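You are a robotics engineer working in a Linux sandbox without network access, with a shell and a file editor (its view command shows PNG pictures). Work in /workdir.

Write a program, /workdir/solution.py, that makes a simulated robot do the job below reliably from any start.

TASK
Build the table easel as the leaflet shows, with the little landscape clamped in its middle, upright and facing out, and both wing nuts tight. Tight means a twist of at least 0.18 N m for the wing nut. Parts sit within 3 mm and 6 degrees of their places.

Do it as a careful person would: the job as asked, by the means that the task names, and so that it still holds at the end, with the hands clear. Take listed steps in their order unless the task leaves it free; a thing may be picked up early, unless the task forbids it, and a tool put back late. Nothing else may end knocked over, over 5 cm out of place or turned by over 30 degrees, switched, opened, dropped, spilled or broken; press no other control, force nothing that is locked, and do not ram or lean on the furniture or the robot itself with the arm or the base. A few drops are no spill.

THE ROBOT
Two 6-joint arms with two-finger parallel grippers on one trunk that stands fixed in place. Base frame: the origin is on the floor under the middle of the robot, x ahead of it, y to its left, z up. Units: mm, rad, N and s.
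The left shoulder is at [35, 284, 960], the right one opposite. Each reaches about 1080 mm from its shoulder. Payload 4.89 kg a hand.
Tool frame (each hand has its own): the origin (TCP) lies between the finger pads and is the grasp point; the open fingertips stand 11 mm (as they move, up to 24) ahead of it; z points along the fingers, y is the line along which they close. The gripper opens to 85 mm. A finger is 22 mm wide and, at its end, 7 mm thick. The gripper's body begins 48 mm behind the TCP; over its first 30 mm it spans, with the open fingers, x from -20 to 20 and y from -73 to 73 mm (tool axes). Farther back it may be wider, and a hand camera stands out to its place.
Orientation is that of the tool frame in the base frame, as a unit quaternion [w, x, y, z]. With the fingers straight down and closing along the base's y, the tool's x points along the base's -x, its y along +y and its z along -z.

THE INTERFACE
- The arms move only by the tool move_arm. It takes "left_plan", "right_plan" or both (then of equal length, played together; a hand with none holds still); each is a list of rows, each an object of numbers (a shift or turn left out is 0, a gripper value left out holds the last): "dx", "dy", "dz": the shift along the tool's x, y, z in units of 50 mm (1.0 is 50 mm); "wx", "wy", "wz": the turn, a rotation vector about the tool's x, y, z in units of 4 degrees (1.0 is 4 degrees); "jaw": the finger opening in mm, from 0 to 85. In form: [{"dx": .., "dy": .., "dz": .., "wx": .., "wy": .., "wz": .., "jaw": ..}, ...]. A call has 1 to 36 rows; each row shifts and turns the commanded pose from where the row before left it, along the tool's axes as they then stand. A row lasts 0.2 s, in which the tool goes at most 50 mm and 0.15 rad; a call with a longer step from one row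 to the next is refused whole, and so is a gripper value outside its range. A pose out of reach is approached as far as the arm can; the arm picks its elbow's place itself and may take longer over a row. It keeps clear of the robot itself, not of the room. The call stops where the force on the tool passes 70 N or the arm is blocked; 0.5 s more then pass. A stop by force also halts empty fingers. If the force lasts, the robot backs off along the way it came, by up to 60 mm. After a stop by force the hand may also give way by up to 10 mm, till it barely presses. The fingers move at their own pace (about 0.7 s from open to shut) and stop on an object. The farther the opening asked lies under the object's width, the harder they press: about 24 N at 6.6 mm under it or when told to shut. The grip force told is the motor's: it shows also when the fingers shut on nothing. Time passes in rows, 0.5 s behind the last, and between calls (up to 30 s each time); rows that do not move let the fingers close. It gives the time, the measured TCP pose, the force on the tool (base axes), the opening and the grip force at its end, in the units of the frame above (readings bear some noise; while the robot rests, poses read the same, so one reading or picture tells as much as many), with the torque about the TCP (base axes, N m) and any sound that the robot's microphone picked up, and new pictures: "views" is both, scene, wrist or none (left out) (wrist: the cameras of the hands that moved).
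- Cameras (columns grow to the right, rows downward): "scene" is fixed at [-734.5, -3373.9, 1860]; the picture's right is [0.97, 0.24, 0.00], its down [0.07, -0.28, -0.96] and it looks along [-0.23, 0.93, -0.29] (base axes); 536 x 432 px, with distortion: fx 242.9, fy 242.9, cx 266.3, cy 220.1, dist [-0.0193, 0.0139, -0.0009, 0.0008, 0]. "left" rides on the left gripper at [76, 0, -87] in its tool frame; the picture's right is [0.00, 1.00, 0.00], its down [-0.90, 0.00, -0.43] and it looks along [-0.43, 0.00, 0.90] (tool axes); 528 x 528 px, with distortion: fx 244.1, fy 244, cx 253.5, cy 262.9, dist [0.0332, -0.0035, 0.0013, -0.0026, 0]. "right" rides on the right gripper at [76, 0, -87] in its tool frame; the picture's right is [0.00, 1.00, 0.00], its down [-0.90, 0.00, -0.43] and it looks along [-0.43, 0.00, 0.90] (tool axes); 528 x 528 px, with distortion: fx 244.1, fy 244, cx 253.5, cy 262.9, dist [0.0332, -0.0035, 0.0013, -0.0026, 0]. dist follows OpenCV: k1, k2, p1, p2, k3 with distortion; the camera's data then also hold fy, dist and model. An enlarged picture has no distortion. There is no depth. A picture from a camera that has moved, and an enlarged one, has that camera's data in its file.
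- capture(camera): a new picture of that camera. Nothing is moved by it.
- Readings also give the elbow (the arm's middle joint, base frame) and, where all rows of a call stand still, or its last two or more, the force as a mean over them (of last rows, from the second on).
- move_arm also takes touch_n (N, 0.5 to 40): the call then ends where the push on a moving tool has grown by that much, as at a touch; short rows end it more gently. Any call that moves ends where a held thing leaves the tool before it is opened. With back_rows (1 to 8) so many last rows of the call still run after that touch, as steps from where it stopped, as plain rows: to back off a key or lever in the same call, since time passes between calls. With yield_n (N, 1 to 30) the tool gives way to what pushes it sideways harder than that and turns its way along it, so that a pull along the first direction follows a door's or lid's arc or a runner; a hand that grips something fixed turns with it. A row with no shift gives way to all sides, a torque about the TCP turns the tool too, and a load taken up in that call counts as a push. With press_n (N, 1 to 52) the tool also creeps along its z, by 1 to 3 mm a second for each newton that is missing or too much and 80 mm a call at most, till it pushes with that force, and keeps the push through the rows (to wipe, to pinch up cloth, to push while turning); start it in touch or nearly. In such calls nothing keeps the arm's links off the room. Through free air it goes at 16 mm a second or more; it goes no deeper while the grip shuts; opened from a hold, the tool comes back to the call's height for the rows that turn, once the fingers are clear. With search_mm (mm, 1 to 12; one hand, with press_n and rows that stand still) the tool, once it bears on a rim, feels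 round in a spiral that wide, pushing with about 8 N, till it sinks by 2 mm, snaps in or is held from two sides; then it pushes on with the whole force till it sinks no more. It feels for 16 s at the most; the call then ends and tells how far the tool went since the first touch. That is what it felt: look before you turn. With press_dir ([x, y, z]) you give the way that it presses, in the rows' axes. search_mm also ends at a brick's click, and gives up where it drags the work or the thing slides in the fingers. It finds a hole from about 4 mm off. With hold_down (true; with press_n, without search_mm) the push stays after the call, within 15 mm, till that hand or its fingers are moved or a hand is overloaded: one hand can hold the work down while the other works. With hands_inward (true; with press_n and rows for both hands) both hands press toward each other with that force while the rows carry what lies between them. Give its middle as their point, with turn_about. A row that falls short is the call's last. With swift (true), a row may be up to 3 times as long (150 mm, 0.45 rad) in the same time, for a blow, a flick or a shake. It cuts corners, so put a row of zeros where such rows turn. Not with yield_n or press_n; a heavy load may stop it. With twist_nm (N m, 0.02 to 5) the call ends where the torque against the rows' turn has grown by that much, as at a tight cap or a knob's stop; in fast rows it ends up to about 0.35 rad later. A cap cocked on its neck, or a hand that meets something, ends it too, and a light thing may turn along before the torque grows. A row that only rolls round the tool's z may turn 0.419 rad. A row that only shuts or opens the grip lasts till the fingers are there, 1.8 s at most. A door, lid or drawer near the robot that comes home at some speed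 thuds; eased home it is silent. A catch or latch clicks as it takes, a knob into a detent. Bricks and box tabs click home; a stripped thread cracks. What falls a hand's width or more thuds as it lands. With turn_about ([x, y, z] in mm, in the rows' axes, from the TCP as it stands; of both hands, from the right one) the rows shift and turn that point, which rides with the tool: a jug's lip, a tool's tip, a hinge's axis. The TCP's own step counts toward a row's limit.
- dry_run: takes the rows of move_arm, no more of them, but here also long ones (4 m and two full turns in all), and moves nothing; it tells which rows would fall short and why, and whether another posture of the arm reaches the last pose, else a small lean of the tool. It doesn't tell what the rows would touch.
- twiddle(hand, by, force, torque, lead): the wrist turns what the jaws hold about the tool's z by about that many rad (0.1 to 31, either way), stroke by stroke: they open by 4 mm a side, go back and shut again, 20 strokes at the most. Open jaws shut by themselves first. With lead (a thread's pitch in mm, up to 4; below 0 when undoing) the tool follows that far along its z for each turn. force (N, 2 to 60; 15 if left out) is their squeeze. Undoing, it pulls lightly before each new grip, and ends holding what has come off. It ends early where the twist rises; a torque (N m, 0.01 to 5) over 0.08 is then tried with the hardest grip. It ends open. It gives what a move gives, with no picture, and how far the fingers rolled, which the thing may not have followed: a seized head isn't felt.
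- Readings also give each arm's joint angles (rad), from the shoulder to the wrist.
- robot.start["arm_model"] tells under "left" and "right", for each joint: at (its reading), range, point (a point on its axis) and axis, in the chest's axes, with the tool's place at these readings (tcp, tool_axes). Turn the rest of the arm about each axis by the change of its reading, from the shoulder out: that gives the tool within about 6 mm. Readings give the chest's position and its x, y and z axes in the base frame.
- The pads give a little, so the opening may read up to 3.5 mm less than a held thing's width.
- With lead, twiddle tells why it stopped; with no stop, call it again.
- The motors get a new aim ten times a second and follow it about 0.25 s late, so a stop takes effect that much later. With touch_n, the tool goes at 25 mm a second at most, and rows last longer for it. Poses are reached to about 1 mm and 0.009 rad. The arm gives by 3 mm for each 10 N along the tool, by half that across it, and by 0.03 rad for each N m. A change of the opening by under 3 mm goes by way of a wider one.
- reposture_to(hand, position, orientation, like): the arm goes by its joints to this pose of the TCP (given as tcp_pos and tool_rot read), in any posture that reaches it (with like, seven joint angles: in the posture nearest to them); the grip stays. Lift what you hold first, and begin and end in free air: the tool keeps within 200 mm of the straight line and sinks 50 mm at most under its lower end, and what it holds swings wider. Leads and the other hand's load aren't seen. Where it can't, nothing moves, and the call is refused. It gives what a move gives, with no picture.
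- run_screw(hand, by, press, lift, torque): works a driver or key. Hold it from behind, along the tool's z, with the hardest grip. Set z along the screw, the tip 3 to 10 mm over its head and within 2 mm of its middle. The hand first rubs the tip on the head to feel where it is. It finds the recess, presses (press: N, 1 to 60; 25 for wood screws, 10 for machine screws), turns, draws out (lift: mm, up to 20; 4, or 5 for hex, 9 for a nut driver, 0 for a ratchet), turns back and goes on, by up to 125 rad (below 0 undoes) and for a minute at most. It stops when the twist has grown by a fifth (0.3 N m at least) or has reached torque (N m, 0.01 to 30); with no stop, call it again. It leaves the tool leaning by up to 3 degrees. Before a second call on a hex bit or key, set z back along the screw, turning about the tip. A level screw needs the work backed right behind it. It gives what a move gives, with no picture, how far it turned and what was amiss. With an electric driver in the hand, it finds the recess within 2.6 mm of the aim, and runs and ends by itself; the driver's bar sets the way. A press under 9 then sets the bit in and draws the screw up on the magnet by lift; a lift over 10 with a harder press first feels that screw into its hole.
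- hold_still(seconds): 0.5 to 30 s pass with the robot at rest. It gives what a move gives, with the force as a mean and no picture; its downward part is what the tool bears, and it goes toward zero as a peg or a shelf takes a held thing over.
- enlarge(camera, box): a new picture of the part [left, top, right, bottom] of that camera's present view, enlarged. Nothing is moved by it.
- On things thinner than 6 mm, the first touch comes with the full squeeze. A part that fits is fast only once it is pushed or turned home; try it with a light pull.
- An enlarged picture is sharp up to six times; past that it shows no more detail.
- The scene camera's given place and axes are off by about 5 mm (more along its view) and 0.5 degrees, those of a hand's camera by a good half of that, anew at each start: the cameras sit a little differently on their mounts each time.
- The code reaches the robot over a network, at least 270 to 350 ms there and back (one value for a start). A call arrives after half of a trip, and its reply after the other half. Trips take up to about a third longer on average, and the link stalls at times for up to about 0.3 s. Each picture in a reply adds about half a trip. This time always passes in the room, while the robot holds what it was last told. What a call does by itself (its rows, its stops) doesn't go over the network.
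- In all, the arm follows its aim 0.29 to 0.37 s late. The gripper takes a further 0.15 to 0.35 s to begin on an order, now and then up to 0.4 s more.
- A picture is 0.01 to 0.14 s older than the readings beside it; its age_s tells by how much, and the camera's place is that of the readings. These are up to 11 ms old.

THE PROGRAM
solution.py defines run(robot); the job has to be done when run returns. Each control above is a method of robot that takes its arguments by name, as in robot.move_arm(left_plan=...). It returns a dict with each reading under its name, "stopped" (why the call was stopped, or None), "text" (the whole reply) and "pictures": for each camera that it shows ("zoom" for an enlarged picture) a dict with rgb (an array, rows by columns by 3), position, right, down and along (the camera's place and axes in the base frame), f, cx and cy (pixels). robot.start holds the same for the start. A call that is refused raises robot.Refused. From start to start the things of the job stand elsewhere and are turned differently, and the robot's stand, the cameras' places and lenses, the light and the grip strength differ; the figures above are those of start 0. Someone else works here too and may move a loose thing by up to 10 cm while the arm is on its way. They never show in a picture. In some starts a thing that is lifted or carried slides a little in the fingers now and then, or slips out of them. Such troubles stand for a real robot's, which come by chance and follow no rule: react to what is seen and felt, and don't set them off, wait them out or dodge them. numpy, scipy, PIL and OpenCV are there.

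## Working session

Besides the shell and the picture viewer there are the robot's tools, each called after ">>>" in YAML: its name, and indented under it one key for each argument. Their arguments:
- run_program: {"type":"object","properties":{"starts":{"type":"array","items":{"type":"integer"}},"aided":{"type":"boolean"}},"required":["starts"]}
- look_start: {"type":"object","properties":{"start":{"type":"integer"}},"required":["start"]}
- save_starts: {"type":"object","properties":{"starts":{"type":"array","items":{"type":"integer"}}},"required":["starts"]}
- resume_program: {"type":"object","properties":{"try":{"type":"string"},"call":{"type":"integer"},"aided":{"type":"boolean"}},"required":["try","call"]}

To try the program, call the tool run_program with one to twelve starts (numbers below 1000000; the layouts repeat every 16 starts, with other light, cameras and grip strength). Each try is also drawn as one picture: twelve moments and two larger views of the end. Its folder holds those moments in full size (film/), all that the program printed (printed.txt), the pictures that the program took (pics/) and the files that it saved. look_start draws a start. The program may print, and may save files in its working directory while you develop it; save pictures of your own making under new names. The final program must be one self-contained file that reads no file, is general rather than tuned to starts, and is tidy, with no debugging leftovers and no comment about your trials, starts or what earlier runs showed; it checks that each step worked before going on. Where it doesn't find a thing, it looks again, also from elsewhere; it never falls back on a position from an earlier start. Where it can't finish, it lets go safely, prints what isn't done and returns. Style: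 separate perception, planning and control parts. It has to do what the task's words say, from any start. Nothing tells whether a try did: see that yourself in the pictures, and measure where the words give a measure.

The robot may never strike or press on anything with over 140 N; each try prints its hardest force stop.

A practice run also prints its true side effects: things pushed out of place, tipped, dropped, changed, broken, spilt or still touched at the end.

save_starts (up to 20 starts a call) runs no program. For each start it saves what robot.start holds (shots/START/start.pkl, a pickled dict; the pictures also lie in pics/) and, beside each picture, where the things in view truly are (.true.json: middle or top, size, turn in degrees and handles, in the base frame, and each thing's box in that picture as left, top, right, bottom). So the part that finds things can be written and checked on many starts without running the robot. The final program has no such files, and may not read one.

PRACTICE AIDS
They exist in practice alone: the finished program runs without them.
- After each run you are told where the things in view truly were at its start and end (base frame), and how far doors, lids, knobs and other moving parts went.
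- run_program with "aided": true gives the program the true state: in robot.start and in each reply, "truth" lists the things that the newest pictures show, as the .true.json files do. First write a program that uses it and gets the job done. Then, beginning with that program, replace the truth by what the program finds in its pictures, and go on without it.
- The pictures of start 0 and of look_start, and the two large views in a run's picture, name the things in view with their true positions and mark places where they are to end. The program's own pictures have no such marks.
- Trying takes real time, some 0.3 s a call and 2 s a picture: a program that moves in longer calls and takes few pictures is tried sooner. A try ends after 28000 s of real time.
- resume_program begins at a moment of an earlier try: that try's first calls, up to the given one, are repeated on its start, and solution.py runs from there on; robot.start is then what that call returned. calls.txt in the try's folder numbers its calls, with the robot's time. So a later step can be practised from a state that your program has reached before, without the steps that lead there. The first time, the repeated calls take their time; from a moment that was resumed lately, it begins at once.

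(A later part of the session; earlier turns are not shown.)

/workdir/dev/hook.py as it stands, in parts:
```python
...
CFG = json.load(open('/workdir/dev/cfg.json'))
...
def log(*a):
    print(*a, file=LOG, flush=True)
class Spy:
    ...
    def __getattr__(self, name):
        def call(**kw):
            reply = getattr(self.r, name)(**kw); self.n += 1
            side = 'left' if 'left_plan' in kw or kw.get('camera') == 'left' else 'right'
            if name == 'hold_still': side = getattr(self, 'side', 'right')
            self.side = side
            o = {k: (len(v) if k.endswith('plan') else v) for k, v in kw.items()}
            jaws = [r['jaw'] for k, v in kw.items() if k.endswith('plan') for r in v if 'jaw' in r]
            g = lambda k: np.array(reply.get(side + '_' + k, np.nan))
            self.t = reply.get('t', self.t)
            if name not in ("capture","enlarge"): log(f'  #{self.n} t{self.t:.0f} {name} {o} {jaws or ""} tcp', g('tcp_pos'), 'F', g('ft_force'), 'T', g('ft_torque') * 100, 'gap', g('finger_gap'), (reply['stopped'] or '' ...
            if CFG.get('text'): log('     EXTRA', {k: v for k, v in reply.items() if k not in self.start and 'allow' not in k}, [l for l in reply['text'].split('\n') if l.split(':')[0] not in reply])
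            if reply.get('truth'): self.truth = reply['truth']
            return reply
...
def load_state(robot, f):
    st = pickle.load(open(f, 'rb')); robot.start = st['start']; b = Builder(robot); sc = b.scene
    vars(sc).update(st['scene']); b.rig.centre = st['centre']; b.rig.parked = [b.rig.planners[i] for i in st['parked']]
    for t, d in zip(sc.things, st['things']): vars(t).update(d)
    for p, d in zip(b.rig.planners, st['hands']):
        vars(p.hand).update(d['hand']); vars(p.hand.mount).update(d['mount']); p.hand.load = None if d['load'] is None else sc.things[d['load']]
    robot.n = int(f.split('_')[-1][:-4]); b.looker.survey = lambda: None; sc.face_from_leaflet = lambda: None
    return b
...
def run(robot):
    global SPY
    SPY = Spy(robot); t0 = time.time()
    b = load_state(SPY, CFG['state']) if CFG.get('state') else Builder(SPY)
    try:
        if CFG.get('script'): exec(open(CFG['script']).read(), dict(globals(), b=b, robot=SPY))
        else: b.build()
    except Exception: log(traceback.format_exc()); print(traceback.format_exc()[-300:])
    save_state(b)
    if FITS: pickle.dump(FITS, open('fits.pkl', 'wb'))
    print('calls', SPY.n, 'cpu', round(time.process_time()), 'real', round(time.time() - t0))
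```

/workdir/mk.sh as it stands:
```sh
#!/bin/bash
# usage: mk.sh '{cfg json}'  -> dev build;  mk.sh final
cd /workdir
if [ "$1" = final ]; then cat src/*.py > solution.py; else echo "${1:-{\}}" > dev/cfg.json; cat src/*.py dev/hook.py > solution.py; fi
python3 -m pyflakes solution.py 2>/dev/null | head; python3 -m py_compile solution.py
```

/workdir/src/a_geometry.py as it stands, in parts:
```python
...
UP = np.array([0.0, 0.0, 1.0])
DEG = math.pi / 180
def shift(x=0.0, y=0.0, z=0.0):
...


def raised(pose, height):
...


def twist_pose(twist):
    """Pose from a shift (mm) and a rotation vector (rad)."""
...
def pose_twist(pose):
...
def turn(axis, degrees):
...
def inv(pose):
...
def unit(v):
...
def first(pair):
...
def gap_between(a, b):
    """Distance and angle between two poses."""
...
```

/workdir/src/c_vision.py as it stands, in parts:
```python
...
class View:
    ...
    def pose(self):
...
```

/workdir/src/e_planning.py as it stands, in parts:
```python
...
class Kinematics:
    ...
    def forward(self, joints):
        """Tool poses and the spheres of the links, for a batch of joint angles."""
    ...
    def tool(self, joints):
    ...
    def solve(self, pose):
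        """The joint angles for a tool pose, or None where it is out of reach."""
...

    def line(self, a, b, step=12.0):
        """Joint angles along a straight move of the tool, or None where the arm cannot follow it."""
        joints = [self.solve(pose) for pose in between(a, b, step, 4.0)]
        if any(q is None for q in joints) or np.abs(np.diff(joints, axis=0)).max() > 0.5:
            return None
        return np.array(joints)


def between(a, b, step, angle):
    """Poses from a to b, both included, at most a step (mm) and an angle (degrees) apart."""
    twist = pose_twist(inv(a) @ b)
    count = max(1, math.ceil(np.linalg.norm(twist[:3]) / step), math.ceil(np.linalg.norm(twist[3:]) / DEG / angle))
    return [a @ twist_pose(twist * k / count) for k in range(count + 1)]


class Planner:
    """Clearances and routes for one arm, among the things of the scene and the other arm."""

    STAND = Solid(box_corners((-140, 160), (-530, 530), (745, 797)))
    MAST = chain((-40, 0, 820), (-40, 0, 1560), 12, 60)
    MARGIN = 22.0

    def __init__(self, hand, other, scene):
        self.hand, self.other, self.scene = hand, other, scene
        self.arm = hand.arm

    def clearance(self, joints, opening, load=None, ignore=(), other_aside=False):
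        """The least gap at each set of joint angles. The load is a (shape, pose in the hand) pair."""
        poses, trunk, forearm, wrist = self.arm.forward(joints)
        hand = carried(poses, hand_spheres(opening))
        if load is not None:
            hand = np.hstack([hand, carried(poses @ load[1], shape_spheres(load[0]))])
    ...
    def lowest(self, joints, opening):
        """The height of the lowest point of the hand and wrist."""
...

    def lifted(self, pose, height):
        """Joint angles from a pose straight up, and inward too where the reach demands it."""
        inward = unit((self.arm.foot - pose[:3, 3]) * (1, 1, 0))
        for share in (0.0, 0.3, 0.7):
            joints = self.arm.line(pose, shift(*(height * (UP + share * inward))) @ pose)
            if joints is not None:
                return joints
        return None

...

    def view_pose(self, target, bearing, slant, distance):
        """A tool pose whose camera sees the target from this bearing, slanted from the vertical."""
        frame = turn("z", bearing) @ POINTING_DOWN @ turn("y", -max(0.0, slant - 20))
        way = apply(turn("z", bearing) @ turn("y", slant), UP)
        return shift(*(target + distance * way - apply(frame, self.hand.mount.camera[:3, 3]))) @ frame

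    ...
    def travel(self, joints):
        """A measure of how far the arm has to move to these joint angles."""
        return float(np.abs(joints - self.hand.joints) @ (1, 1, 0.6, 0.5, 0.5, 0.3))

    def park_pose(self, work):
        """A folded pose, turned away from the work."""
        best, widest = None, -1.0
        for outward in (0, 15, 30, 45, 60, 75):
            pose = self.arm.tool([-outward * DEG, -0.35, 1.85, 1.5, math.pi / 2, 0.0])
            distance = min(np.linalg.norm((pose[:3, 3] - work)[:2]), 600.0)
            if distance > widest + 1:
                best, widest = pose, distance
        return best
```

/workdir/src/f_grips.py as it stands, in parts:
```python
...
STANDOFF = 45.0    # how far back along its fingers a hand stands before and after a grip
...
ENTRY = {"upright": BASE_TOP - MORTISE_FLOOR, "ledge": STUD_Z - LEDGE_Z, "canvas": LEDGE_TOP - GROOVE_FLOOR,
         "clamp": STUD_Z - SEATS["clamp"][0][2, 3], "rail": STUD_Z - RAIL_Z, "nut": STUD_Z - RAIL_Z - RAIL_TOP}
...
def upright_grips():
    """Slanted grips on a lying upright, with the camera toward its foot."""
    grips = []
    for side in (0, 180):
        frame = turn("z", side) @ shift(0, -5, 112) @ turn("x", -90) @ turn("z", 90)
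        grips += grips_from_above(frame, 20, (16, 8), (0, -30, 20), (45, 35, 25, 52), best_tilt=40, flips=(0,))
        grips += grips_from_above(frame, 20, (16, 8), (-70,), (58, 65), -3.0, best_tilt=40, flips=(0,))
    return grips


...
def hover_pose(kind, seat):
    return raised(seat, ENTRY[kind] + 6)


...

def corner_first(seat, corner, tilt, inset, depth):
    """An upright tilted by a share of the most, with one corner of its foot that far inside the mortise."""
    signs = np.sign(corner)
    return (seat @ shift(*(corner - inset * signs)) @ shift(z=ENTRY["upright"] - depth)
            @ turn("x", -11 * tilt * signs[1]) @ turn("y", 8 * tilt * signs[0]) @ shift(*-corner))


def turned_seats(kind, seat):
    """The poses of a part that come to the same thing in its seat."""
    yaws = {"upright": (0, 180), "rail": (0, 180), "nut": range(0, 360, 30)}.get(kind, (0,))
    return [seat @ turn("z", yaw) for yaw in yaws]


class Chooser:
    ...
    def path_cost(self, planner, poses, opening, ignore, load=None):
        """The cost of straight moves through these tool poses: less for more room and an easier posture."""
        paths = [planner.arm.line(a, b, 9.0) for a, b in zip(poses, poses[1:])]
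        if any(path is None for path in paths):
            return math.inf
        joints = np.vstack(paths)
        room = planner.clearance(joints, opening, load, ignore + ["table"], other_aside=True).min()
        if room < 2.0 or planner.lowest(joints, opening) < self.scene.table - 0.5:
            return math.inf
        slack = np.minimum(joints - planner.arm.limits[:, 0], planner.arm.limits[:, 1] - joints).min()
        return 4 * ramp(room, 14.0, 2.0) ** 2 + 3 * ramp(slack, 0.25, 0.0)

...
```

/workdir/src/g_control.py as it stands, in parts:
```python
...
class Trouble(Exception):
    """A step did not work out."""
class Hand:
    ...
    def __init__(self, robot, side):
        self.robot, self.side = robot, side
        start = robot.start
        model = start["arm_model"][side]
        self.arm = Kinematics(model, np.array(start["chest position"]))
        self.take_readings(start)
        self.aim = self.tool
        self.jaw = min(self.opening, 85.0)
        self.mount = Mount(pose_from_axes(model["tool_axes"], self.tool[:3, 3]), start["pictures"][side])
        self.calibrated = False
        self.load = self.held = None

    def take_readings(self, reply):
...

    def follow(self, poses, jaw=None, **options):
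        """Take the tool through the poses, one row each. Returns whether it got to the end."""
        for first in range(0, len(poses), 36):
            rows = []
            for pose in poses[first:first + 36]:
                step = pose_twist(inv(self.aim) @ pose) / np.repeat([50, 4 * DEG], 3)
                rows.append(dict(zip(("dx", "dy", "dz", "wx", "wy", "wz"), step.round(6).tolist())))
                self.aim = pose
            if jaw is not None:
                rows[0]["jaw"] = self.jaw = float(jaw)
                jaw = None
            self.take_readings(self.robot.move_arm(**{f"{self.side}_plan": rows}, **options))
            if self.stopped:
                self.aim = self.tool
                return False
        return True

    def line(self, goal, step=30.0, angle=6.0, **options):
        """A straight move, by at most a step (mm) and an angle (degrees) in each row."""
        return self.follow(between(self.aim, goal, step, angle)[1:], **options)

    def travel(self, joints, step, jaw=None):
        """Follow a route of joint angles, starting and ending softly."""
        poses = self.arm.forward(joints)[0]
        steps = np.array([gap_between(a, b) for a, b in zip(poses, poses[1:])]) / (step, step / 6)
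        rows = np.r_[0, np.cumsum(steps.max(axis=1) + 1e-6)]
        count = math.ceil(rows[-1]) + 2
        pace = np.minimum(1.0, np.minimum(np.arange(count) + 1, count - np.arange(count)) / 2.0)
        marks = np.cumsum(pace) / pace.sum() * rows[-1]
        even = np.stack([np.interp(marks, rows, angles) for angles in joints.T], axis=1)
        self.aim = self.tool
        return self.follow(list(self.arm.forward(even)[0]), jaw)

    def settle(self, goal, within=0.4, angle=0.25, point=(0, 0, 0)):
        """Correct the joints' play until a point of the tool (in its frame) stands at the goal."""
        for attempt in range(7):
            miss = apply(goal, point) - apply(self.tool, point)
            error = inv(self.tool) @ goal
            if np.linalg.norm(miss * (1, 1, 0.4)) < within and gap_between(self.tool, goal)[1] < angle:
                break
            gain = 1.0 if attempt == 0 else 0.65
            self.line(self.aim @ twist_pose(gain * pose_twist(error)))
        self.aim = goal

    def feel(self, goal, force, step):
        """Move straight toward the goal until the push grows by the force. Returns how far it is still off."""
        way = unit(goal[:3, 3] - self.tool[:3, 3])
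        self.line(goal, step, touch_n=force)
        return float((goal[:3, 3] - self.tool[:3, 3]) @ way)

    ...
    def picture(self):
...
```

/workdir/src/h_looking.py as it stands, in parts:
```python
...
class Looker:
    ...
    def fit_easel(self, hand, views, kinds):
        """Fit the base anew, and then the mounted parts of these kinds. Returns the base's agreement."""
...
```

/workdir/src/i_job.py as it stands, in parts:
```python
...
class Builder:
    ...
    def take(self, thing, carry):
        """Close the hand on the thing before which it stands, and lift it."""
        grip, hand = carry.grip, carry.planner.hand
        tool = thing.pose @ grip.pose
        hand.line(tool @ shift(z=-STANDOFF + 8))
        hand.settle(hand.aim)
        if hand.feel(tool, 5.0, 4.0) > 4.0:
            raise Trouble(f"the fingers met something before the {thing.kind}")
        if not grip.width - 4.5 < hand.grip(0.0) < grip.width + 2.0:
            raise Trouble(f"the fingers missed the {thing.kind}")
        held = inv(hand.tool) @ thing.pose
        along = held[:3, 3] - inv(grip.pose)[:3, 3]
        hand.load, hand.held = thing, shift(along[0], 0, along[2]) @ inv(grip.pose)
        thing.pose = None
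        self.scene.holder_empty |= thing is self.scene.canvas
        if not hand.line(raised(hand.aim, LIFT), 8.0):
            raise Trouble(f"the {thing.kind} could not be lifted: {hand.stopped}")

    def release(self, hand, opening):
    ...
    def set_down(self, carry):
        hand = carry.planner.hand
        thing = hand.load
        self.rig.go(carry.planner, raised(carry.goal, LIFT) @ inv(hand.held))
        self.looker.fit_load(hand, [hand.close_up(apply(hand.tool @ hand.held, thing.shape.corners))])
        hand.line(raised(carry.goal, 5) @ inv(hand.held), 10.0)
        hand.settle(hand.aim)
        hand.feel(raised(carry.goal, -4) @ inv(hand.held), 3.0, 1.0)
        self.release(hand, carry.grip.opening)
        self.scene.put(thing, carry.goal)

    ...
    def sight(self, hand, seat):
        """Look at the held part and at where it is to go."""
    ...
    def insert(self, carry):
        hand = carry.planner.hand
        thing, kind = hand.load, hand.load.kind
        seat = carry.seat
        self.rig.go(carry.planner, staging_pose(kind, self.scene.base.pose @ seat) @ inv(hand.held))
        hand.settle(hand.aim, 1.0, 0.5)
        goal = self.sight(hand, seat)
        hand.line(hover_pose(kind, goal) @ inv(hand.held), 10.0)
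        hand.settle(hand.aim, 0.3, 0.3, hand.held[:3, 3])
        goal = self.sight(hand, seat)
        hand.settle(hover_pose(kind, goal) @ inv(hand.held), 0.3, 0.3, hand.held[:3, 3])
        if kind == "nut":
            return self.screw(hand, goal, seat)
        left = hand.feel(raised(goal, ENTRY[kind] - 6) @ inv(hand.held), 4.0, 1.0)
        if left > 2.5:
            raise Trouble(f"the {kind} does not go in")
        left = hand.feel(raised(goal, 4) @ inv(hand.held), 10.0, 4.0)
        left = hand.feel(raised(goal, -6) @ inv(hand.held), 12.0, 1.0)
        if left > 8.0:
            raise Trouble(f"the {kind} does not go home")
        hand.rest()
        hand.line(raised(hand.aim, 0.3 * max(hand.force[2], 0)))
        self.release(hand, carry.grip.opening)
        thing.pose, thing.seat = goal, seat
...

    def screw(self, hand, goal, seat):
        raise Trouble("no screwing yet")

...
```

>>> resume_program:
  try: "009_start0"
  call: 58
  aided: true

```text
start 0: the program ran to its end; ended at 217 s after 40 calls; force stops 0; side effects: te upright1 is still touched; picture: runs/012_start0/film.png
truly, at the start (base frame, mm): easel base middle [694.0, 40.0, 741.0], turned -40.0 degrees; easel upright middle [537.0, 112.0, 727.0], turned -49.0 degrees; easel upright middle [448.0, 138.0, 727.0], turned -44.0 degrees; dark easel ledge middle [562.0, -71.0, 735.0], turned -30.0 degrees; little landscape middle [897.0, -72.0, 791.0], turned -56.0 degrees; pale easel clamp middle [802.0, -156.0, 732.0], turned -43.0 degrees; head rail middle [703.0, -225.0, 727.0], turned -51.0 degrees; wing nut middle [898.0, -264.0, 729.0], turned 57.0 degrees; wing nut middle [902.0, -197.0, 729.0], turned 46.0 degrees; brass thumb nut middle [829.0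, -349.0, 735.0], turned -45.0 degrees; brass thumb nut middle [866.0, -387.0, 735.0], turned -45.0 degrees; leaflet middle [886.0, 231.0, 853.0], turned -47.0 degrees; fittings board middle [885.0, -406.0, 728.0], turned -45.0 degrees; fibre washer middle [903.0, -424.0, 739.0], turned -45.0 degrees; orange oil study middle [965.0, -348.0, 776.0], turned -45.0 degrees; fibre washer middle [938.0, -459.0, 739.0], turned -45.0 degrees
truly, at the end (base frame, mm): easel base middle [691.0, 37.0, 741.0], turned -41.0 degrees; easel upright middle [537.0, 112.0, 727.0], turned -49.0 degrees; easel upright middle [732.0, 1.0, 899.0], turned -41.0 degrees; dark easel ledge middle [562.0, -71.0, 735.0], turned -30.0 degrees; little landscape middle [897.0, -72.0, 791.0], turned -56.0 degrees; pale easel clamp middle [802.0, -156.0, 732.0], turned -43.0 degrees; head rail middle [703.0, -225.0, 727.0], turned -51.0 degrees; canvas holder middle [897.0, -72.0, 730.0], turned -56.0 degrees; leaflet middle [886.0, 231.0, 853.0], turned -47.0 degrees; art brush middle [299.0, 839.0, 1026.0], turned -27.0 degrees; art brush middle [302.0, 850.0, 1026.0], turned 5.0 degrees; art brush middle [294.0, 866.0, 1026.0], turned 53.0 degrees; art brush middle [281.0, 868.0, 1024.0], turned 50.0 degrees; tall glass middle [281.0, 848.0, 975.0], turned -45.0 degrees; purple oil study middle [1015.0, -297.0, 776.0], turned -45.0 degrees; green oil study middle [990.0, -322.0, 776.0], turned -45.0 degrees
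calls 98 cpu 9 real 146
```

```bash
cd /workdir/runs/012_start0; cut -c1-200 log.txt | grep -v "> sight"
```

```text
    fit upright moved [ 0.1  1.2  0.7  0.7  0.  -0.2] agree 0.90 vs truth [-1.3  0.2 -0.6] yaw 0.2 tilt 0.5/1
    fit base moved [-0.1 -0.1  0.   0.   0.  -0. ] agree 0.93 vs truth [-1.7 -0.  -0.7] yaw 0.4 tilt 0.0/0
([0.07, 1.01, 36.29], [0.5, 0.0, -0.2])
  #61 t151 move_arm {'right_plan': 1}  tcp [722.3 -11.4 892.9] F [-0.3 -0.5 -1.3] T [-1.  1.  0.] gap 20.4  
  #62 t153 move_arm {'right_plan': 5}  tcp [696.6 -18.4 882.4] F [ 0.4 -0.2 -0.7] T [-3.  2. -1.] gap 20.4  
    fit upright moved [-0.1 -1.2 -0.3 -0.5  0.   0.1] agree 0.89 vs truth [-0.7  0.3 -1.2] yaw -0.1 tilt 14.0/14
    fit base moved [ 0.1 -0.3  0.   0.   0.   0. ] agree 0.88 vs truth [-1.9 -0.3 -0.6] yaw 0.4 tilt 0.0/0
([-1.75, -2.39, 41.6], [-11.4, 8.1, -0.8]) aim vs tool [ 1.2  1.  -0.4  0.   0.  -0. ]
  #65 t161 move_arm {'right_plan': 27, 'touch_n': 10}  tcp [720.8 -12.5 872.1] F [-0.7 -1.   0.3] T [-8.  5. -1.] gap 20.4  
([0.19, 1.74, 23.59], [0.2, 0.1, -0.2])
  #66 t162 hold_still {'seconds': 0.6}  tcp [720.9 -12.4 872.1] F [-0.8 -0.3 -0.3] T [-10.  11.   0.] gap 20.4  
    fit upright moved [-0.5  0.6  0.6  0.8  0.2 -0.5] agree 0.81 vs truth [-0.1  1.  -1. ] yaw -0.1 tilt 1.1/0
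    fit base moved [-0.3 -0.8 -0.1  0.   0.  -0.7] agree 0.93 vs truth [-1.6  0.2 -0.8] yaw -0.2 tilt 0.0/0
([-0.02, 1.24, 24.05], [1.1, 0.2, 0.1])
  #69 t167 move_arm {'right_plan': 8, 'touch_n': 12}  tcp [720.3 -13.4 854.3] F [ 0.4 -0.1  5.9] T [ 0. -5. -3.] gap 20.4  
2.8938603242963032 ([-1.05, -0.53, 6.94], [-0.1, 0.4, 0.0])
  #70 t170 move_arm {'right_plan': 10, 'touch_n': 12}  tcp [721.4 -13.6 848. ] F [-0.4  2.2 12.7] T [20. -1. -1.] gap 20.4  
6.619927150332726 ([-1.66, -2.2, 0.84], [-0.7, 0.2, 0.1])
    fit upright moved [ 0.7  1.2 -0.   0.5 -0.3  0.1] agree 0.60 vs truth [-0.9  0.6 -0.6] yaw -0.1 tilt 0.2/1
    fit base moved [-0.1  0.   0.   0.   0.   0.2] agree 0.87 vs truth [-1.6  0.3 -0.7] yaw -0.0 tilt 0.0/0
([-0.39, -0.5, 0.36], [-0.2, -0.1, -0.0])
  #73 t176 move_arm {'right_plan': 22, 'touch_n': 12}  tcp [720.6 -12.8 885.4] F [-0.2  0.  -0.7] T [ 2.  2. -1.] gap 20.4  
pull 6.15394414398088 ([0.11, 0.56, 37.96], [0.5, -0.1, -0.1])
    fit upright moved [ 0.1  2.2  0.3  1.3 -0.1 -0.1] agree 0.90 vs truth [ 0.5  1.6 -1. ] yaw -0.2 tilt 1.9/0
    fit base moved [-0.5 -0.4  0.   0.   0.  -0.3] agree 0.93 vs truth [-1.2  0.3 -0.7] yaw -0.4 tilt 0.0/0
([-0.14, 2.54, 38.07], [1.9, -0.3, 0.2])
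  #76 t179 move_arm {'right_plan': 1}  tcp [720.8 -13.  892.8] F [ 0.  -0.3  0.1] T [-2.  2.  1.] gap 20.4  
  #77 t181 move_arm {'right_plan': 5}  tcp [715.5 -37.7 876.2] F [0.4 0.4 0.5] T [-1. -2.  1.] gap 20.4  
    fit upright moved [-0.1  0.  -0.1  0.4  0.   0.2] agree 0.72 vs truth [0.4 2.2 0.2] yaw -0.0 tilt 12.8/15
    fit base moved [-0.5 -0.1  0.   0.   0.  -0. ] agree 0.91 vs truth [-1.7  0.5 -0.7] yaw -0.4 tilt 0.0/0
([3.25, -0.98, 36.39], [-10.0, -7.9, 0.7]) aim vs tool [5.2 0.8 2.8 0.  0.  0. ]
  #80 t187 move_arm {'right_plan': 27, 'touch_n': 10}  tcp [715.6 -32.1 878.7] F [0.9 0.3 0.8] T [ 1. -2. -1.] gap 20.4 stopped in row 17 (right hand): TOUCH 
([-0.36, 2.96, 35.56], [-5.8, -4.6, 0.2])
  #81 t188 hold_still {'seconds': 0.6}  tcp [715.7 -32.2 878.7] F [-1.3 -0.6  0.6] T [ 1.  3. -1.] gap 20.4  
    fit upright moved [ 2.9 -4.2  0.6 -1.8 -1.4  0.6] agree 0.64 vs truth [ 1.3  3.  -0.2] yaw -0.2 tilt 9.7/12
    fit base moved [0.1 0.  0.1 0.  0.  0.1] agree 0.89 vs truth [-1.5  0.4 -0.6] yaw -0.3 tilt 0.0/0
([2.95, -0.76, 36.57], [-7.5, -6.1, 0.7])
    fit upright moved [ 0.1  0.4  0.   0.2 -0.1  0.2] agree 0.62 vs truth [ 1.5  2.9 -0.3] yaw -0.0 tilt 9.6/12
    fit base moved [-0.  -0.  -0.1  0.   0.  -0. ] agree 0.88 vs truth [-1.6  0.4 -0.7] yaw -0.3 tilt 0.0/0
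([3.0, -0.44, 36.52], [-7.3, -6.2, 0.9])
  #86 t192 move_arm {'right_plan': 1}  tcp [715.7 -32.  885.4] F [ 0.4 -0.7 -0.9] T [-1.  2.  0.] gap 20.2  
  #87 t194 move_arm {'right_plan': 2}  tcp [714.7 -40.4 880.4] F [ 0.   0.1 -1.3] T [0. 0. 4.] gap 20.2  
    fit upright moved [-0.7 -3.2  0.1 -1.5  0.3 -0. ] agree 0.82 vs truth [ 1.7  2.8 -0.3] yaw 0.2 tilt 14.8/16
    fit base moved [-0.   0.1 -0.1  0.   0.  -0. ] agree 0.91 vs truth [-1.5  0.5 -0.8] yaw -0.3 tilt 0.0/0
([1.54, -4.54, 42.17], [-12.7, -7.6, 0.7]) aim vs tool [ 1.7 -0.1 -0.1 -0.  -0.  -0. ]
  #90 t202 move_arm {'right_plan': 27, 'touch_n': 10}  tcp [717.5 -15.2 872.3] F [0.1 0.2 1.9] T [ 5.  2. -3.] gap 20.2  
([-1.02, 0.63, 25.13], [-0.0, -0.0, -0.0])
  #91 t203 hold_still {'seconds': 0.6}  tcp [717.3 -15.2 871.9] F [0.5 0.3 1.5] T [ 2. -4. -4.] gap 20.2  
    fit upright moved [-0.5  1.2 -0.5  0.5  0.3 -0.3] agree 0.78 vs truth [ 1.1  2.9 -0.9] yaw 0.4 tilt 0.4/2
    fit base moved [ 0.7 -0.7 -0.   0.   0.  -0.3] agree 0.93 vs truth [-1.4 -0.5 -0.8] yaw 0.4 tilt 0.0/0
([-0.13, 0.94, 24.19], [0.4, 0.2, 0.0])
  #94 t207 move_arm {'right_plan': 7, 'touch_n': 12}  tcp [718.6 -15.  856.8] F [ 0.1  1.8 11.3] T [18.  4. -1.] gap 20.2  
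5.305996876044782 ([-0.62, -2.86, 9.69], [-0.9, -0.1, 0.3])
  #95 t210 move_arm {'right_plan': 11, 'touch_n': 12}  tcp [718.8 -15.2 847.7] F [ 1.5  4.4 11.3] T [23.  7. -1.] gap 20.2  
6.338495467948702 ([-0.94, -3.0, 0.62], [-0.9, -0.1, 0.1])
    fit upright moved [-0.   2.4  0.   0.9  0.1  0. ] agree 0.56 vs truth [ 1.2  1.7 -0.8] yaw 0.6 tilt 0.2/1
    fit base moved [-0.  -0.1  0.2  0.   0.  -0.1] agree 0.89 vs truth [-1.5  0.5 -0.6] yaw 0.4 tilt 0.0/0
([-0.34, -0.73, 0.13], [-0.0, -0.2, 0.3])
  #98 t217 move_arm {'right_plan': 22, 'touch_n': 12}  tcp [718.  -14.7 887.2] F [0.  0.2 0.6] T [-3.  1. -2.] gap 20.2  
pull 4.159049826764544 ([-0.18, 0.85, 39.69], [0.7, -0.0, 0.1])
STATE 98
```

```bash
cd /workdir; python3 - <<'E'
f='src/g_control.py'; s=open(f).read()
a=s.index('    def follow(self'); b=s.index('    def line(self, goal')
s=s[:a]+'''    def follow(self, poses, jaw=None, **options):
        """Take the tool through the poses, one row each. Returns whether it got to the end."""
        for start in range(0, len(poses), 36):
            path = [self.aim] + poses[start:start + 36]
            steps = np.array([pose_twist(inv(a) @ b) for a, b in zip(path, path[1:])])
            rows = [dict(zip(("dx", "dy", "dz", "wx", "wy", "wz"), row))
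                    for row in (steps / np.repeat([50, 4 * DEG], 3)).round(6).tolist()]
            if jaw is not None and start == 0:
                rows[0]["jaw"] = float(jaw)
            self.take_readings(self.robot.move_arm(**{f"{self.side}_plan": rows}, **options))
            self.update_aim(path, np.abs(steps[:, :3]).sum() + 200 * np.abs(steps[:, 3:]).sum())
            if self.stopped:
                return False
        return True

    def update_aim(self, path, length):
        """Keep track of the commanded pose. Each move lands a little off it, so weigh the readings in."""
        if self.stopped and self.stopped_by("as was asked"):
            fine = [pose for a, b in zip(path, path[1:]) for pose in between(a, b, 0.25, 0.1)]
            self.aim = min(fine, key=lambda pose: np.dot(gap_between(pose, self.tool), (1, 2)))
            self.doubt += 0.5
        elif self.stopped:
            self.aim, self.doubt = self.tool, 4.0
        elif length > 1e-3:
            self.aim = path[-1]
            self.doubt += 0.03 + (length / 200) ** 2
            if np.linalg.norm(self.force) < 3.0:
                gain = self.doubt / (self.doubt + 1)
                self.aim = self.aim @ twist_pose(gain * pose_twist(inv(self.aim) @ self.tool))
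                self.doubt = gain

    def stopped_by(self, words):
        return words in (self.stopped or "")

'''+s[b:]
s=s.replace('''        self.aim = self.tool
        self.jaw = min(self.opening, 85.0)
''','''        self.aim, self.doubt = self.tool, 0.0
''')
s=s.replace('''        self.aim = self.tool
        return self.follow(list(self.arm.forward(even)[0]), jaw)
''','''        return self.follow(list(self.arm.forward(even)[0]), jaw)
''')
a=s.index('    def settle(self'); b=s.index('    def feel(self')
s=s[:a]+s[b:]
s=s.replace('''        self.aim = self.tool

    def grip''','''        self.aim, self.doubt = self.tool, 1.0

    def grip''')
open(f,'w').write(s)

f='src/f_grips.py'; s=open(f).read()
s=s.replace("shift(0, -5, 112)","shift(0, -5, 88)").replace("(0, -30, 20), (45, 35, 25, 52)","(0, -25, -50), (45, 35, 25, 52)").replace("(-70,), (58, 65), -3.0","(-94,), (58, 65), -4.0")
a=s.index('def corner_first'); b=s.index('def turned_seats')
s=s[:a]+'''def corner_first(seat, tilt=1.0, inset=2.5, depth=-4.0):
    """An upright over its mortise, tilted (1 is the most) so that one corner of its foot is lowest.

    That corner lies by the inset within the mortise's walls, and by the depth under its rim.
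    """
    corner = np.array([10.0, 7.0, 0.0])
    return (seat @ shift(10 - inset, 7 - inset, ENTRY["upright"] - depth)
            @ turn("x", -11 * tilt) @ turn("y", 8 * tilt) @ shift(*-corner))


def upright_entry(seat):
    """Dip the corner in, slide it against the walls, and straighten up there: the fit is too close to aim at."""
    return [corner_first(seat, *stage) for stage in
            ((1, 2.5, -4), (1, 2.5, 1.3), (1, -2, 1.3), (0.35, -2, 1.6), (0.15, -1.5, 5), (0, -0.7, 12))]


'''+s[b:]
s=s.replace('''    return raised(seat, ENTRY[kind] + 6)''','''    return corner_first(seat) if kind == "upright" else raised(seat, ENTRY[kind] + 6)''')
open(f,'w').write(s)

f='src/i_job.py'; s=open(f).read()
s=s.replace('''        hand.line(tool @ shift(z=-STANDOFF + 8))
        hand.settle(hand.aim)
''','''        hand.line(tool @ shift(z=-STANDOFF + 8))
''')
s=s.replace('''        hand.settle(hand.aim)
        hand.feel(raised(carry.goal, -4)''','''        hand.feel(raised(carry.goal, -4)''')
a=s.index('        hand.settle(hand.aim, 1.0, 0.5)'); b=s.index('    def screw')
s=s[:a]+'''        for attempt in range(6):
            goal = self.sight(hand, seat)
            hand.line(hover_pose(kind, goal) @ inv(hand.held), 10.0)
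            if kind == "nut":
                return self.screw(hand, goal, seat)
            stages = upright_entry(goal) if kind == "upright" else [hover_pose(kind, goal), raised(goal, ENTRY[kind] - 6)]
            tools = [stage @ inv(hand.held) for stage in stages]
            step, force = (2.5, 10.0) if kind == "upright" else (1.0, 3.0)
            if hand.follow([pose for a, b in zip(tools, tools[1:]) for pose in between(a, b, step, 2.0)[1:]], touch_n=force) \\
                    and hand.force[2] < 3:
                break
            hand.line(raised(hand.aim, 6), 3.0)
        else:
            raise Trouble(f"the {kind} does not go in")
        left = hand.feel(raised(goal, 4) @ inv(hand.held), 8.0, 3.0)
        if left > 2:
            raise Trouble(f"the {kind} sticks")
        left = hand.feel(raised(goal, -5) @ inv(hand.held), 5.0, 1.0)
        if left > 7.0:
            raise Trouble(f"the {kind} does not go home")
        hand.line(raised(hand.aim, 0.3 * max(hand.force[2], 0)))
        self.release(hand, carry.grip.opening)
        thing.pose, thing.seat = goal, seat
        self.looker.fit_easel(hand, [hand.picture()], (kind,))

'''+s[b:]
open(f,'w').write(s)
f='dev/hook.py'; s=open(f).read()
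s=s.replace("if CFG.get('text'): log('     EXTRA', {k: v for k, v in reply.items() if k not in self.start and 'allow' not in k}, [l for l in reply['text'].split('\\n') if l.split(':')[0] not in reply])",
"""x = {k: v for k, v in reply.items() if k not in self.start and 'allow' not in k and 'mean force' not in k and k not in ('taken', 'truth') and 'own' not in k}
            if x: log('     EXTRA', x)""")
s=s.replace("vars(p.hand).update(d['hand']);","vars(p.hand).update(d['hand']); p.hand.take_readings(now);").replace("robot.start = st['start'];","now = robot.start; robot.start = st['start'];")
s=s.replace("p.hand.take_readings(now);","'t' in now and p.hand.take_readings(now);")
open(f,'w').write(s)
E
./mk.sh '{"state":"/workdir/runs/009_start0/state_28.pkl","keep":1}'
```

```text
(no output)
```

>>> resume_program:
  try: "009_start0"
  call: 28
  aided: true

```text
start 0: the program ran to its end; ended at 119 s after 18 calls; force stops 0; side effects: none; picture: runs/013_start0/film.png
truly, at the start (base frame, mm): easel base middle [694.0, 40.0, 741.0], turned -40.0 degrees; easel upright middle [537.0, 112.0, 727.0], turned -49.0 degrees; easel upright middle [448.0, 138.0, 727.0], turned -44.0 degrees; dark easel ledge middle [562.0, -71.0, 735.0], turned -30.0 degrees; little landscape middle [897.0, -72.0, 791.0], turned -56.0 degrees; pale easel clamp middle [802.0, -156.0, 732.0], turned -43.0 degrees; head rail middle [703.0, -225.0, 727.0], turned -51.0 degrees; wing nut middle [898.0, -264.0, 729.0], turned 57.0 degrees; wing nut middle [902.0, -197.0, 729.0], turned 46.0 degrees; brass thumb nut middle [829.0, -349.0, 735.0], turned -45.0 degrees; brass thumb nut middle [866.0, -387.0, 735.0], turned -45.0 degrees; leaflet middle [886.0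, 231.0, 853.0], turned -47.0 degrees; fittings board middle [885.0, -406.0, 728.0], turned -45.0 degrees; fibre washer middle [903.0, -424.0, 739.0], turned -45.0 degrees; orange oil study middle [965.0, -348.0, 776.0], turned -45.0 degrees; fibre washer middle [938.0, -459.0, 739.0], turned -45.0 degrees
truly, at the end (base frame, mm): easel base middle [694.0, 39.0, 741.0], turned -40.0 degrees; easel upright middle [537.0, 112.0, 727.0], turned -49.0 degrees; easel upright middle [736.0, 4.0, 859.0], turned -40.0 degrees; dark easel ledge middle [562.0, -71.0, 735.0], turned -30.0 degrees; little landscape middle [897.0, -72.0, 791.0], turned -56.0 degrees; pale easel clamp middle [802.0, -156.0, 732.0], turned -43.0 degrees; head rail middle [703.0, -225.0, 727.0], turned -51.0 degrees; wing nut middle [898.0, -264.0, 729.0], turned 57.0 degrees; wing nut middle [902.0, -197.0, 729.0], turned 46.0 degrees; canvas holder middle [897.0, -72.0, 730.0], turned -56.0 degrees; leaflet middle [886.0, 231.0, 853.0], turned -47.0 degrees; brass thumb nut middle [829.0, -349.0, 735.0], turned -45.0 degrees; brass thumb nut middle [866.0, -387.0, 735.0], turned -45.0 degrees; green oil study middle [990.0, -322.0, 776.0], turned -45.0 degrees; purple oil study middle [1015.0, -297.0, 776.0], turned -45.0 degrees; orange oil study middle [965.0, -348.0, 776.0], turned -45.0 degrees
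File "solution.py", line 1568, in go
    self.follow_route(planner, goal, jaw, ignore)
    ~~~~~~~~~~~~~~~~~^^^^^^^^^^^^^^^^^^^^^^^^^^^^
  File "solution.py", line 1575, in follow_route
    raise Trouble(f"the {hand.side} arm finds no clear way")
<run_path>.Trouble: the right arm finds no clear way

calls 46 cpu 16 real 81
```

```bash
cd /workdir/runs/013_start0; cut -c1-180 log.txt | grep -v "> sight" | sed "s/move_arm {'right_plan': /R /; s/move_arm {'left_plan': /L /"
```

```text
STATE 28
> mount upright
< next_carry cpu 5 upright right cost 0.4 slant 45 open 36 
> approach upright
  #29 t80 R 20} [36.0] tcp [445.5 134.6 775.6] F [ 0.6 -0.3 -0.5] T [-3.  0.  0.] gap 36.0  
    fit upright moved [ 0.8  0.2  0.1  0.  -0.1 -0. ] agree 0.70 vs truth [-1.1 -0.2 -0.5] yaw -0.0 tilt 90.0/90
> take upright
  #31 t82 R 1}  tcp [442.6 133.8 771.9] F [-0.5  0.3 -0.3] T [-1.  1.  2.] gap 36.0  
  #32 t85 R 10, 'touch_n': 5.0}  tcp [425.5 114.7 745.7] F [-0.6 -0.4  0.2] T [ 0. -1.  3.] gap 36.0  
  #33 t86 R 1} [0.0] tcp [425.5 114.7 745.7] F [-0.2  0.4  0.8] T [ 7. -7.  1.] gap 19.7  
  #34 t89 R 6}  tcp [425.4 114.8 786.3] F [-0.4 -0.2 -0.1] T [-3.  3. -1.] gap 19.7  
> insert
  #35 t99 R 36}  tcp [704.  -14.9 903.3] F [ 0.7 -0.3 -0.6] T [-1.  0.  3.] gap 19.7  
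  #36 t101 R 2}  tcp [704.  -14.8 863.9] F [-1.3  0.5 -1.6] T [ 1. -2.  1.] gap 19.7  
    fit upright moved [ 0.8  3.9  0.7  2.1 -0.1  0.3] agree 0.91 vs truth [-1.5 -1.1 -1.2] yaw 0.2 tilt 11.9/11
    fit base moved [-0.6  0.1 -0.3  0.   0.   0.1] agree 0.89 vs truth [-1.7 -0.3 -0.4] yaw 0.4 tilt 0.0/0
  #39 t104 R 1}  tcp [703.8 -16.1 861.7] F [-0.2  0.2 -0.7] T [-1.  3.  0.] gap 19.7  
  #40 t108 R 20, 'touch_n': 10.0}  tcp [722.  -10.5 848.5] F [-1.1 -0.5  0.3] T [-1. 15.  2.] gap 19.7  
  #41 t111 R 7, 'touch_n': 8.0}  tcp [723.5 -10.6 830.4] F [ 0.5 -0.5  0.6] T [-2. -1.  3.] gap 19.7  
  #42 t113 R 10, 'touch_n': 5.0}  tcp [723.2 -10.9 826.1] F [1.1 0.6 0.7] T [ 8. -5.  2.] gap 19.7 stopped in row 8 (right hand): TOUCH 
     EXTRA {'stopped in row 8 (right hand)': "the force on the tool changed by as much as was asked; the commanded pose now lies on the row's line, as far along as the tool got"}
  #43 t114 R 1}  tcp [723.2 -10.9 826.1] F [0.4 1.  0.3] T [ 4. -5.  1.] gap 19.7  
> release
  #44 t116 R 1} [36.0] tcp [723.2 -10.9 826.1] F [ 0.5 -0.4  0.5] T [-1.  1. -1.] gap 36.0  
  #45 t118 R 6}  tcp [703.1 -35.1 856.8] F [ 0.1  0.1 -0.2] T [0. 2. 1.] gap 36.0  
    fit base moved [ 0.5 -0.3 -0.3  0.   0.  -0.5] agree 0.88 vs truth [-1.5  0.2 -0.7] yaw -0.0 tilt 0.0/0
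    fit upright moved [-0.  -0.1  0.3  0.4 -0.1  0.1] agree 0.91 vs truth [-0.6  0.3 -0.6] yaw 0.0 tilt 0.4/0
STATE 46
> mount upright
< next_carry cpu 3 upright right cost 0.5 slant 35 open 36 
> approach upright
Traceback (most recent call last):
  File "solution.py", line 1974, in run
    else: b.build()
          ~~~~~~~^^
  File "solution.py", line 1874, in build
    self.mount(kind)
    ~~~~~~~~~~^^^^^^
  File "solution.py", line 1966, in mount
    save_state(self); return _mount(self, *a)
                             ~~~~~~^^^^^^^^^^
  File "solution.py", line 1934, in g
    try: r = f(*a, **k)
             ~^^^^^^^^^
  File "solution.py", line 1861, in mount
    if not self.approach(thing, carry):
           ~~~~~~~~~~~~~^^^^^^^^^^^^^^
  File "solution.py", line 1934, in g
    try: r = f(*a, **k)
             ~^^^^^^^^^
  File "solution.py", line 1751, in approach
    self.rig.go(planner, planned @ grip.pose @ shift(z=-STANDOFF), grip.opening)
    ~~~~~~~~~~~^^^^^^^^^^^^^^^^^^^^^^^^^^^^^^^^^^^^^^^^^^^^^^^^^^^^^^^^^^^^^^^^^
  File "solution.py", line 1568, in go
    self.follow_route(planner, goal, jaw, ignore)
    ~~~~~~~~~~~~~~~~~^^^^^^^^^^^^^^^^^^^^^^^^^^^^
  File "solution.py", line 1575, in follow_route
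    raise Trouble(f"the {hand.side} arm finds no clear way")
<run_path>.Trouble: the right arm finds no clear way

STATE 46
```

```bash
cd /workdir; python3 - <<'E'
f='src/e_planning.py'; s=open(f).read()
a=s.index('    def lifted(self'); b=s.index('    def view_pose(self')
s=s[:a]+'''    def exits(self, pose, room):
        """Ways out from a tool pose that close in on nothing, as (length, joint angles), shortest first.

        They lead back along the fingers or not, then up, and inward too where the reach demands it.
        """
        inward = unit((self.arm.foot - pose[:3, 3]) * (1, 1, 0))
        exits = {}
        for back, share in itertools.product((0, 72), (0.0, 0.3, 0.8)):
            corner = pose @ shift(z=-back)
            path = [pose @ shift(z=-step) for step in range(0, back, 12)]
            path += [shift(*(height * (UP + share * inward))) @ corner for height in range(0, 372, 12)]
            joints = self.arm.trace(path)
            if len(joints):
                gaps = room(joints)
                clear = np.logical_and.accumulate(gaps >= min(gaps[0] - 2.0, self.MARGIN)).sum()
                for steps in (0, 4, 9, 15, 22, 30):
                    if back // 12 + steps < clear:
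                        exits.setdefault(back + 12 * steps, joints[:back // 12 + steps + 1])
        return sorted(exits.items(), key=first)

    def route(self, goal, opening, load=None, ignore=()):
        """Joint angles along a clear way from where the arm is to a tool pose, or None."""
        room = functools.partial(self.clearance, opening=opening, load=load, ignore=ignore)
        starts = self.exits(self.hand.aim, room) or [(0, self.hand.joints[None])]
        pairs = sorted(itertools.product(starts, self.exits(goal, room)), key=lambda pair: pair[0][0] + pair[1][0])
        for folded in (False, True):
            for (_, out), (_, back) in pairs:
                stops = [out[-1], back[-1]]
                if folded:
                    stops[1:1] = [np.r_[(out[-1][0] + back[-1][0]) / 2, self.FOLDED, (out[-1][5] + back[-1][5]) / 2]]
                link = np.vstack([np.linspace(a, b, 2 + int(np.abs((b - a) * self.SWEEP).max() / 0.02))
                                  for a, b in zip(stops, stops[1:])])
                if self.passable(link, room):
                    return np.vstack([out[:-1], link, back[-2::-1]])
        return None

    def passable(self, joints, room):
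        """Whether a way keeps the margin. Near its ends it may have less, but must not close in."""
        points = self.arm.forward(joints)[0][:, :3, 3]
        needed = np.full(len(joints), self.MARGIN)
        for point, gap in zip(points[[0, -1]], room(joints[[0, -1]])):
            needed = np.minimum(needed, gap - 2.0 + 0.15 * np.maximum(np.linalg.norm(points - point, axis=1) - 40, 0))
        return all((room(joints[k::4]) >= needed[k::4]).all() for k in (0, 2, 1, 3) if k < len(joints))

'''+s[b:]
s=s.replace('''    MARGIN = 22.0
''','''    MARGIN = 22.0
    FOLDED = (-0.2, 1.6, 1.4, math.pi / 2)
    SWEEP = np.array([1, 1, 0.6, 0.5, 0.4, 0.2])    # about how far the hand goes with each joint, in m
''')
s=s.replace('''        return float(np.abs(joints - self.hand.joints) @ (1, 1, 0.6, 0.5, 0.5, 0.3))''','''        return float(np.abs(joints - self.hand.joints) @ self.SWEEP)''')
s=s.replace('''self.arm.tool([-outward * DEG, -0.35, 1.85, 1.5, math.pi / 2, 0.0])''','''self.arm.tool([-outward * DEG, -0.35, 1.85, 1.5, math.pi / 2, 0.0])''')
a=s.index('    def line(self, a, b'); b=s.index('def between')
s=s[:a]+'''    def trace(self, poses):
        """Joint angles for a row of close tool poses, as far as the arm can follow them."""
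        joints = []
        for pose in poses:
            solved = self.solve(pose)
            if solved is None or joints and np.abs(solved - joints[-1]).max() > 0.5:
                break
            joints.append(solved)
        return np.array(joints)


'''+s[b:]
open(f,'w').write(s)
f='src/f_grips.py'; s=open(f).read()
s=s.replace('''        paths = [planner.arm.line(a, b, 9.0) for a, b in zip(poses, poses[1:])]
        if any(path is None for path in paths):
            return math.inf
        joints = np.vstack(paths)
''','''        path = through(poses, 9.0, 4.0)
        joints = planner.arm.trace(path)
        if len(joints) < len(path):
            return math.inf
''')
open(f,'w').write(s)
f='src/e_planning.py'; s=open(f).read()
s=s.replace('''class Planner:''','''def through(poses, step, angle):
    """Poses along straight moves through these poses."""
    return poses[:1] + [pose for a, b in zip(poses, poses[1:]) for pose in between(a, b, step, angle)[1:]]


class Planner:''')
open(f,'w').write(s)
f='src/i_job.py'; s=open(f).read()
s=s.replace("[pose for a, b in zip(tools, tools[1:]) for pose in between(a, b, step, 2.0)[1:]]","through(tools, step, 2.0)")
open(f,'w').write(s)
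f='dev/hook.py'; s=open(f).read()
s=s.replace("and 'own' not in k}","and 'own' not in k and 'as was asked' not in str(v)}")
s=s.replace("except Exception: log(traceback.format_exc()); print(traceback.format_exc()[-300:])","except Exception: log(traceback.format_exc()[-700:]); print(traceback.format_exc().split('\\n')[-2])")
open(f,'w').write(s)
E
cat > lg.sh <<'E'
#!/bin/bash
# show the log of a run (default: the newest)
cd /workdir/runs; d=${1:-$(ls | tail -1)}; cut -c1-${W:-190} $d*/log.txt | grep -v -E "> sight|> release" | sed "s/move_arm {'right_plan': /R /; s/move_arm {'left_plan': /L /; s/stopped in row \([0-9]*\) (\(right\|left\) hand)/row\1/; s/  */ /g; s/\[ /[/g; s/'//g"
E
chmod +x lg.sh; ./mk.sh '{"state":"/workdir/runs/013_start0/state_46.pkl","keep":1}'; tail -3 runs/013_start0/calls.txt
```

```text
44 116.3 s move_arm
45 118.5 s move_arm
46 118.8 s capture
```

>>> resume_program:
  try: "013_start0"
  call: 46
  aided: true

```text
start 0: the program ran to its end; ended at 253 s after 49 calls; force stops 0; side effects: te upright0 is still touched; picture: runs/014_start0/film.png
truly, at the start (base frame, mm): easel base middle [694.0, 40.0, 741.0], turned -40.0 degrees; easel upright middle [537.0, 112.0, 727.0], turned -49.0 degrees; easel upright middle [448.0, 138.0, 727.0], turned -44.0 degrees; dark easel ledge middle [562.0, -71.0, 735.0], turned -30.0 degrees; little landscape middle [897.0, -72.0, 791.0], turned -56.0 degrees; pale easel clamp middle [802.0, -156.0, 732.0], turned -43.0 degrees; head rail middle [703.0, -225.0, 727.0], turned -51.0 degrees; wing nut middle [898.0, -264.0, 729.0], turned 57.0 degrees; wing nut middle [902.0, -197.0, 729.0], turned 46.0 degrees; brass thumb nut middle [829.0, -349.0, 735.0], turned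 -45.0 degrees; brass thumb nut middle [866.0, -387.0, 735.0], turned -45.0 degrees; leaflet middle [886.0, 231.0, 853.0], turned -47.0 degrees; fittings board middle [885.0, -406.0, 728.0], turned -45.0 degrees; fibre washer middle [903.0, -424.0, 739.0], turned -45.0 degrees; orange oil study middle [965.0, -348.0, 776.0], turned -45.0 degrees; fibre washer middle [938.0, -459.0, 739.0], turned -45.0 degrees
truly, at the end (base frame, mm): easel base middle [694.0, 40.0, 741.0], turned -40.0 degrees; easel upright middle [643.0, 73.0, 901.0], turned -41.0 degrees; easel upright middle [736.0, 5.0, 859.0], turned -40.0 degrees; dark easel ledge middle [562.0, -71.0, 735.0], turned -30.0 degrees; little landscape middle [897.0, -72.0, 791.0], turned -56.0 degrees; pale easel clamp middle [802.0, -156.0, 732.0], turned -43.0 degrees; head rail middle [703.0, -225.0, 727.0], turned -51.0 degrees; art brush middle [299.0, 839.0, 1026.0], turned -27.0 degrees; leaflet middle [886.0, 231.0, 853.0], turned -47.0 degrees; art brush middle [302.0, 850.0, 1026.0], turned 5.0 degrees; art brush middle [294.0, 866.0, 1026.0], turned 53.0 degrees; art brush middle [281.0, 868.0, 1024.0], turned 50.0 degrees; tall glass middle [281.0, 848.0, 975.0], turned -45.0 degrees
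<run_path>.Trouble: the upright does not go in
calls 95 cpu 28 real 218
```

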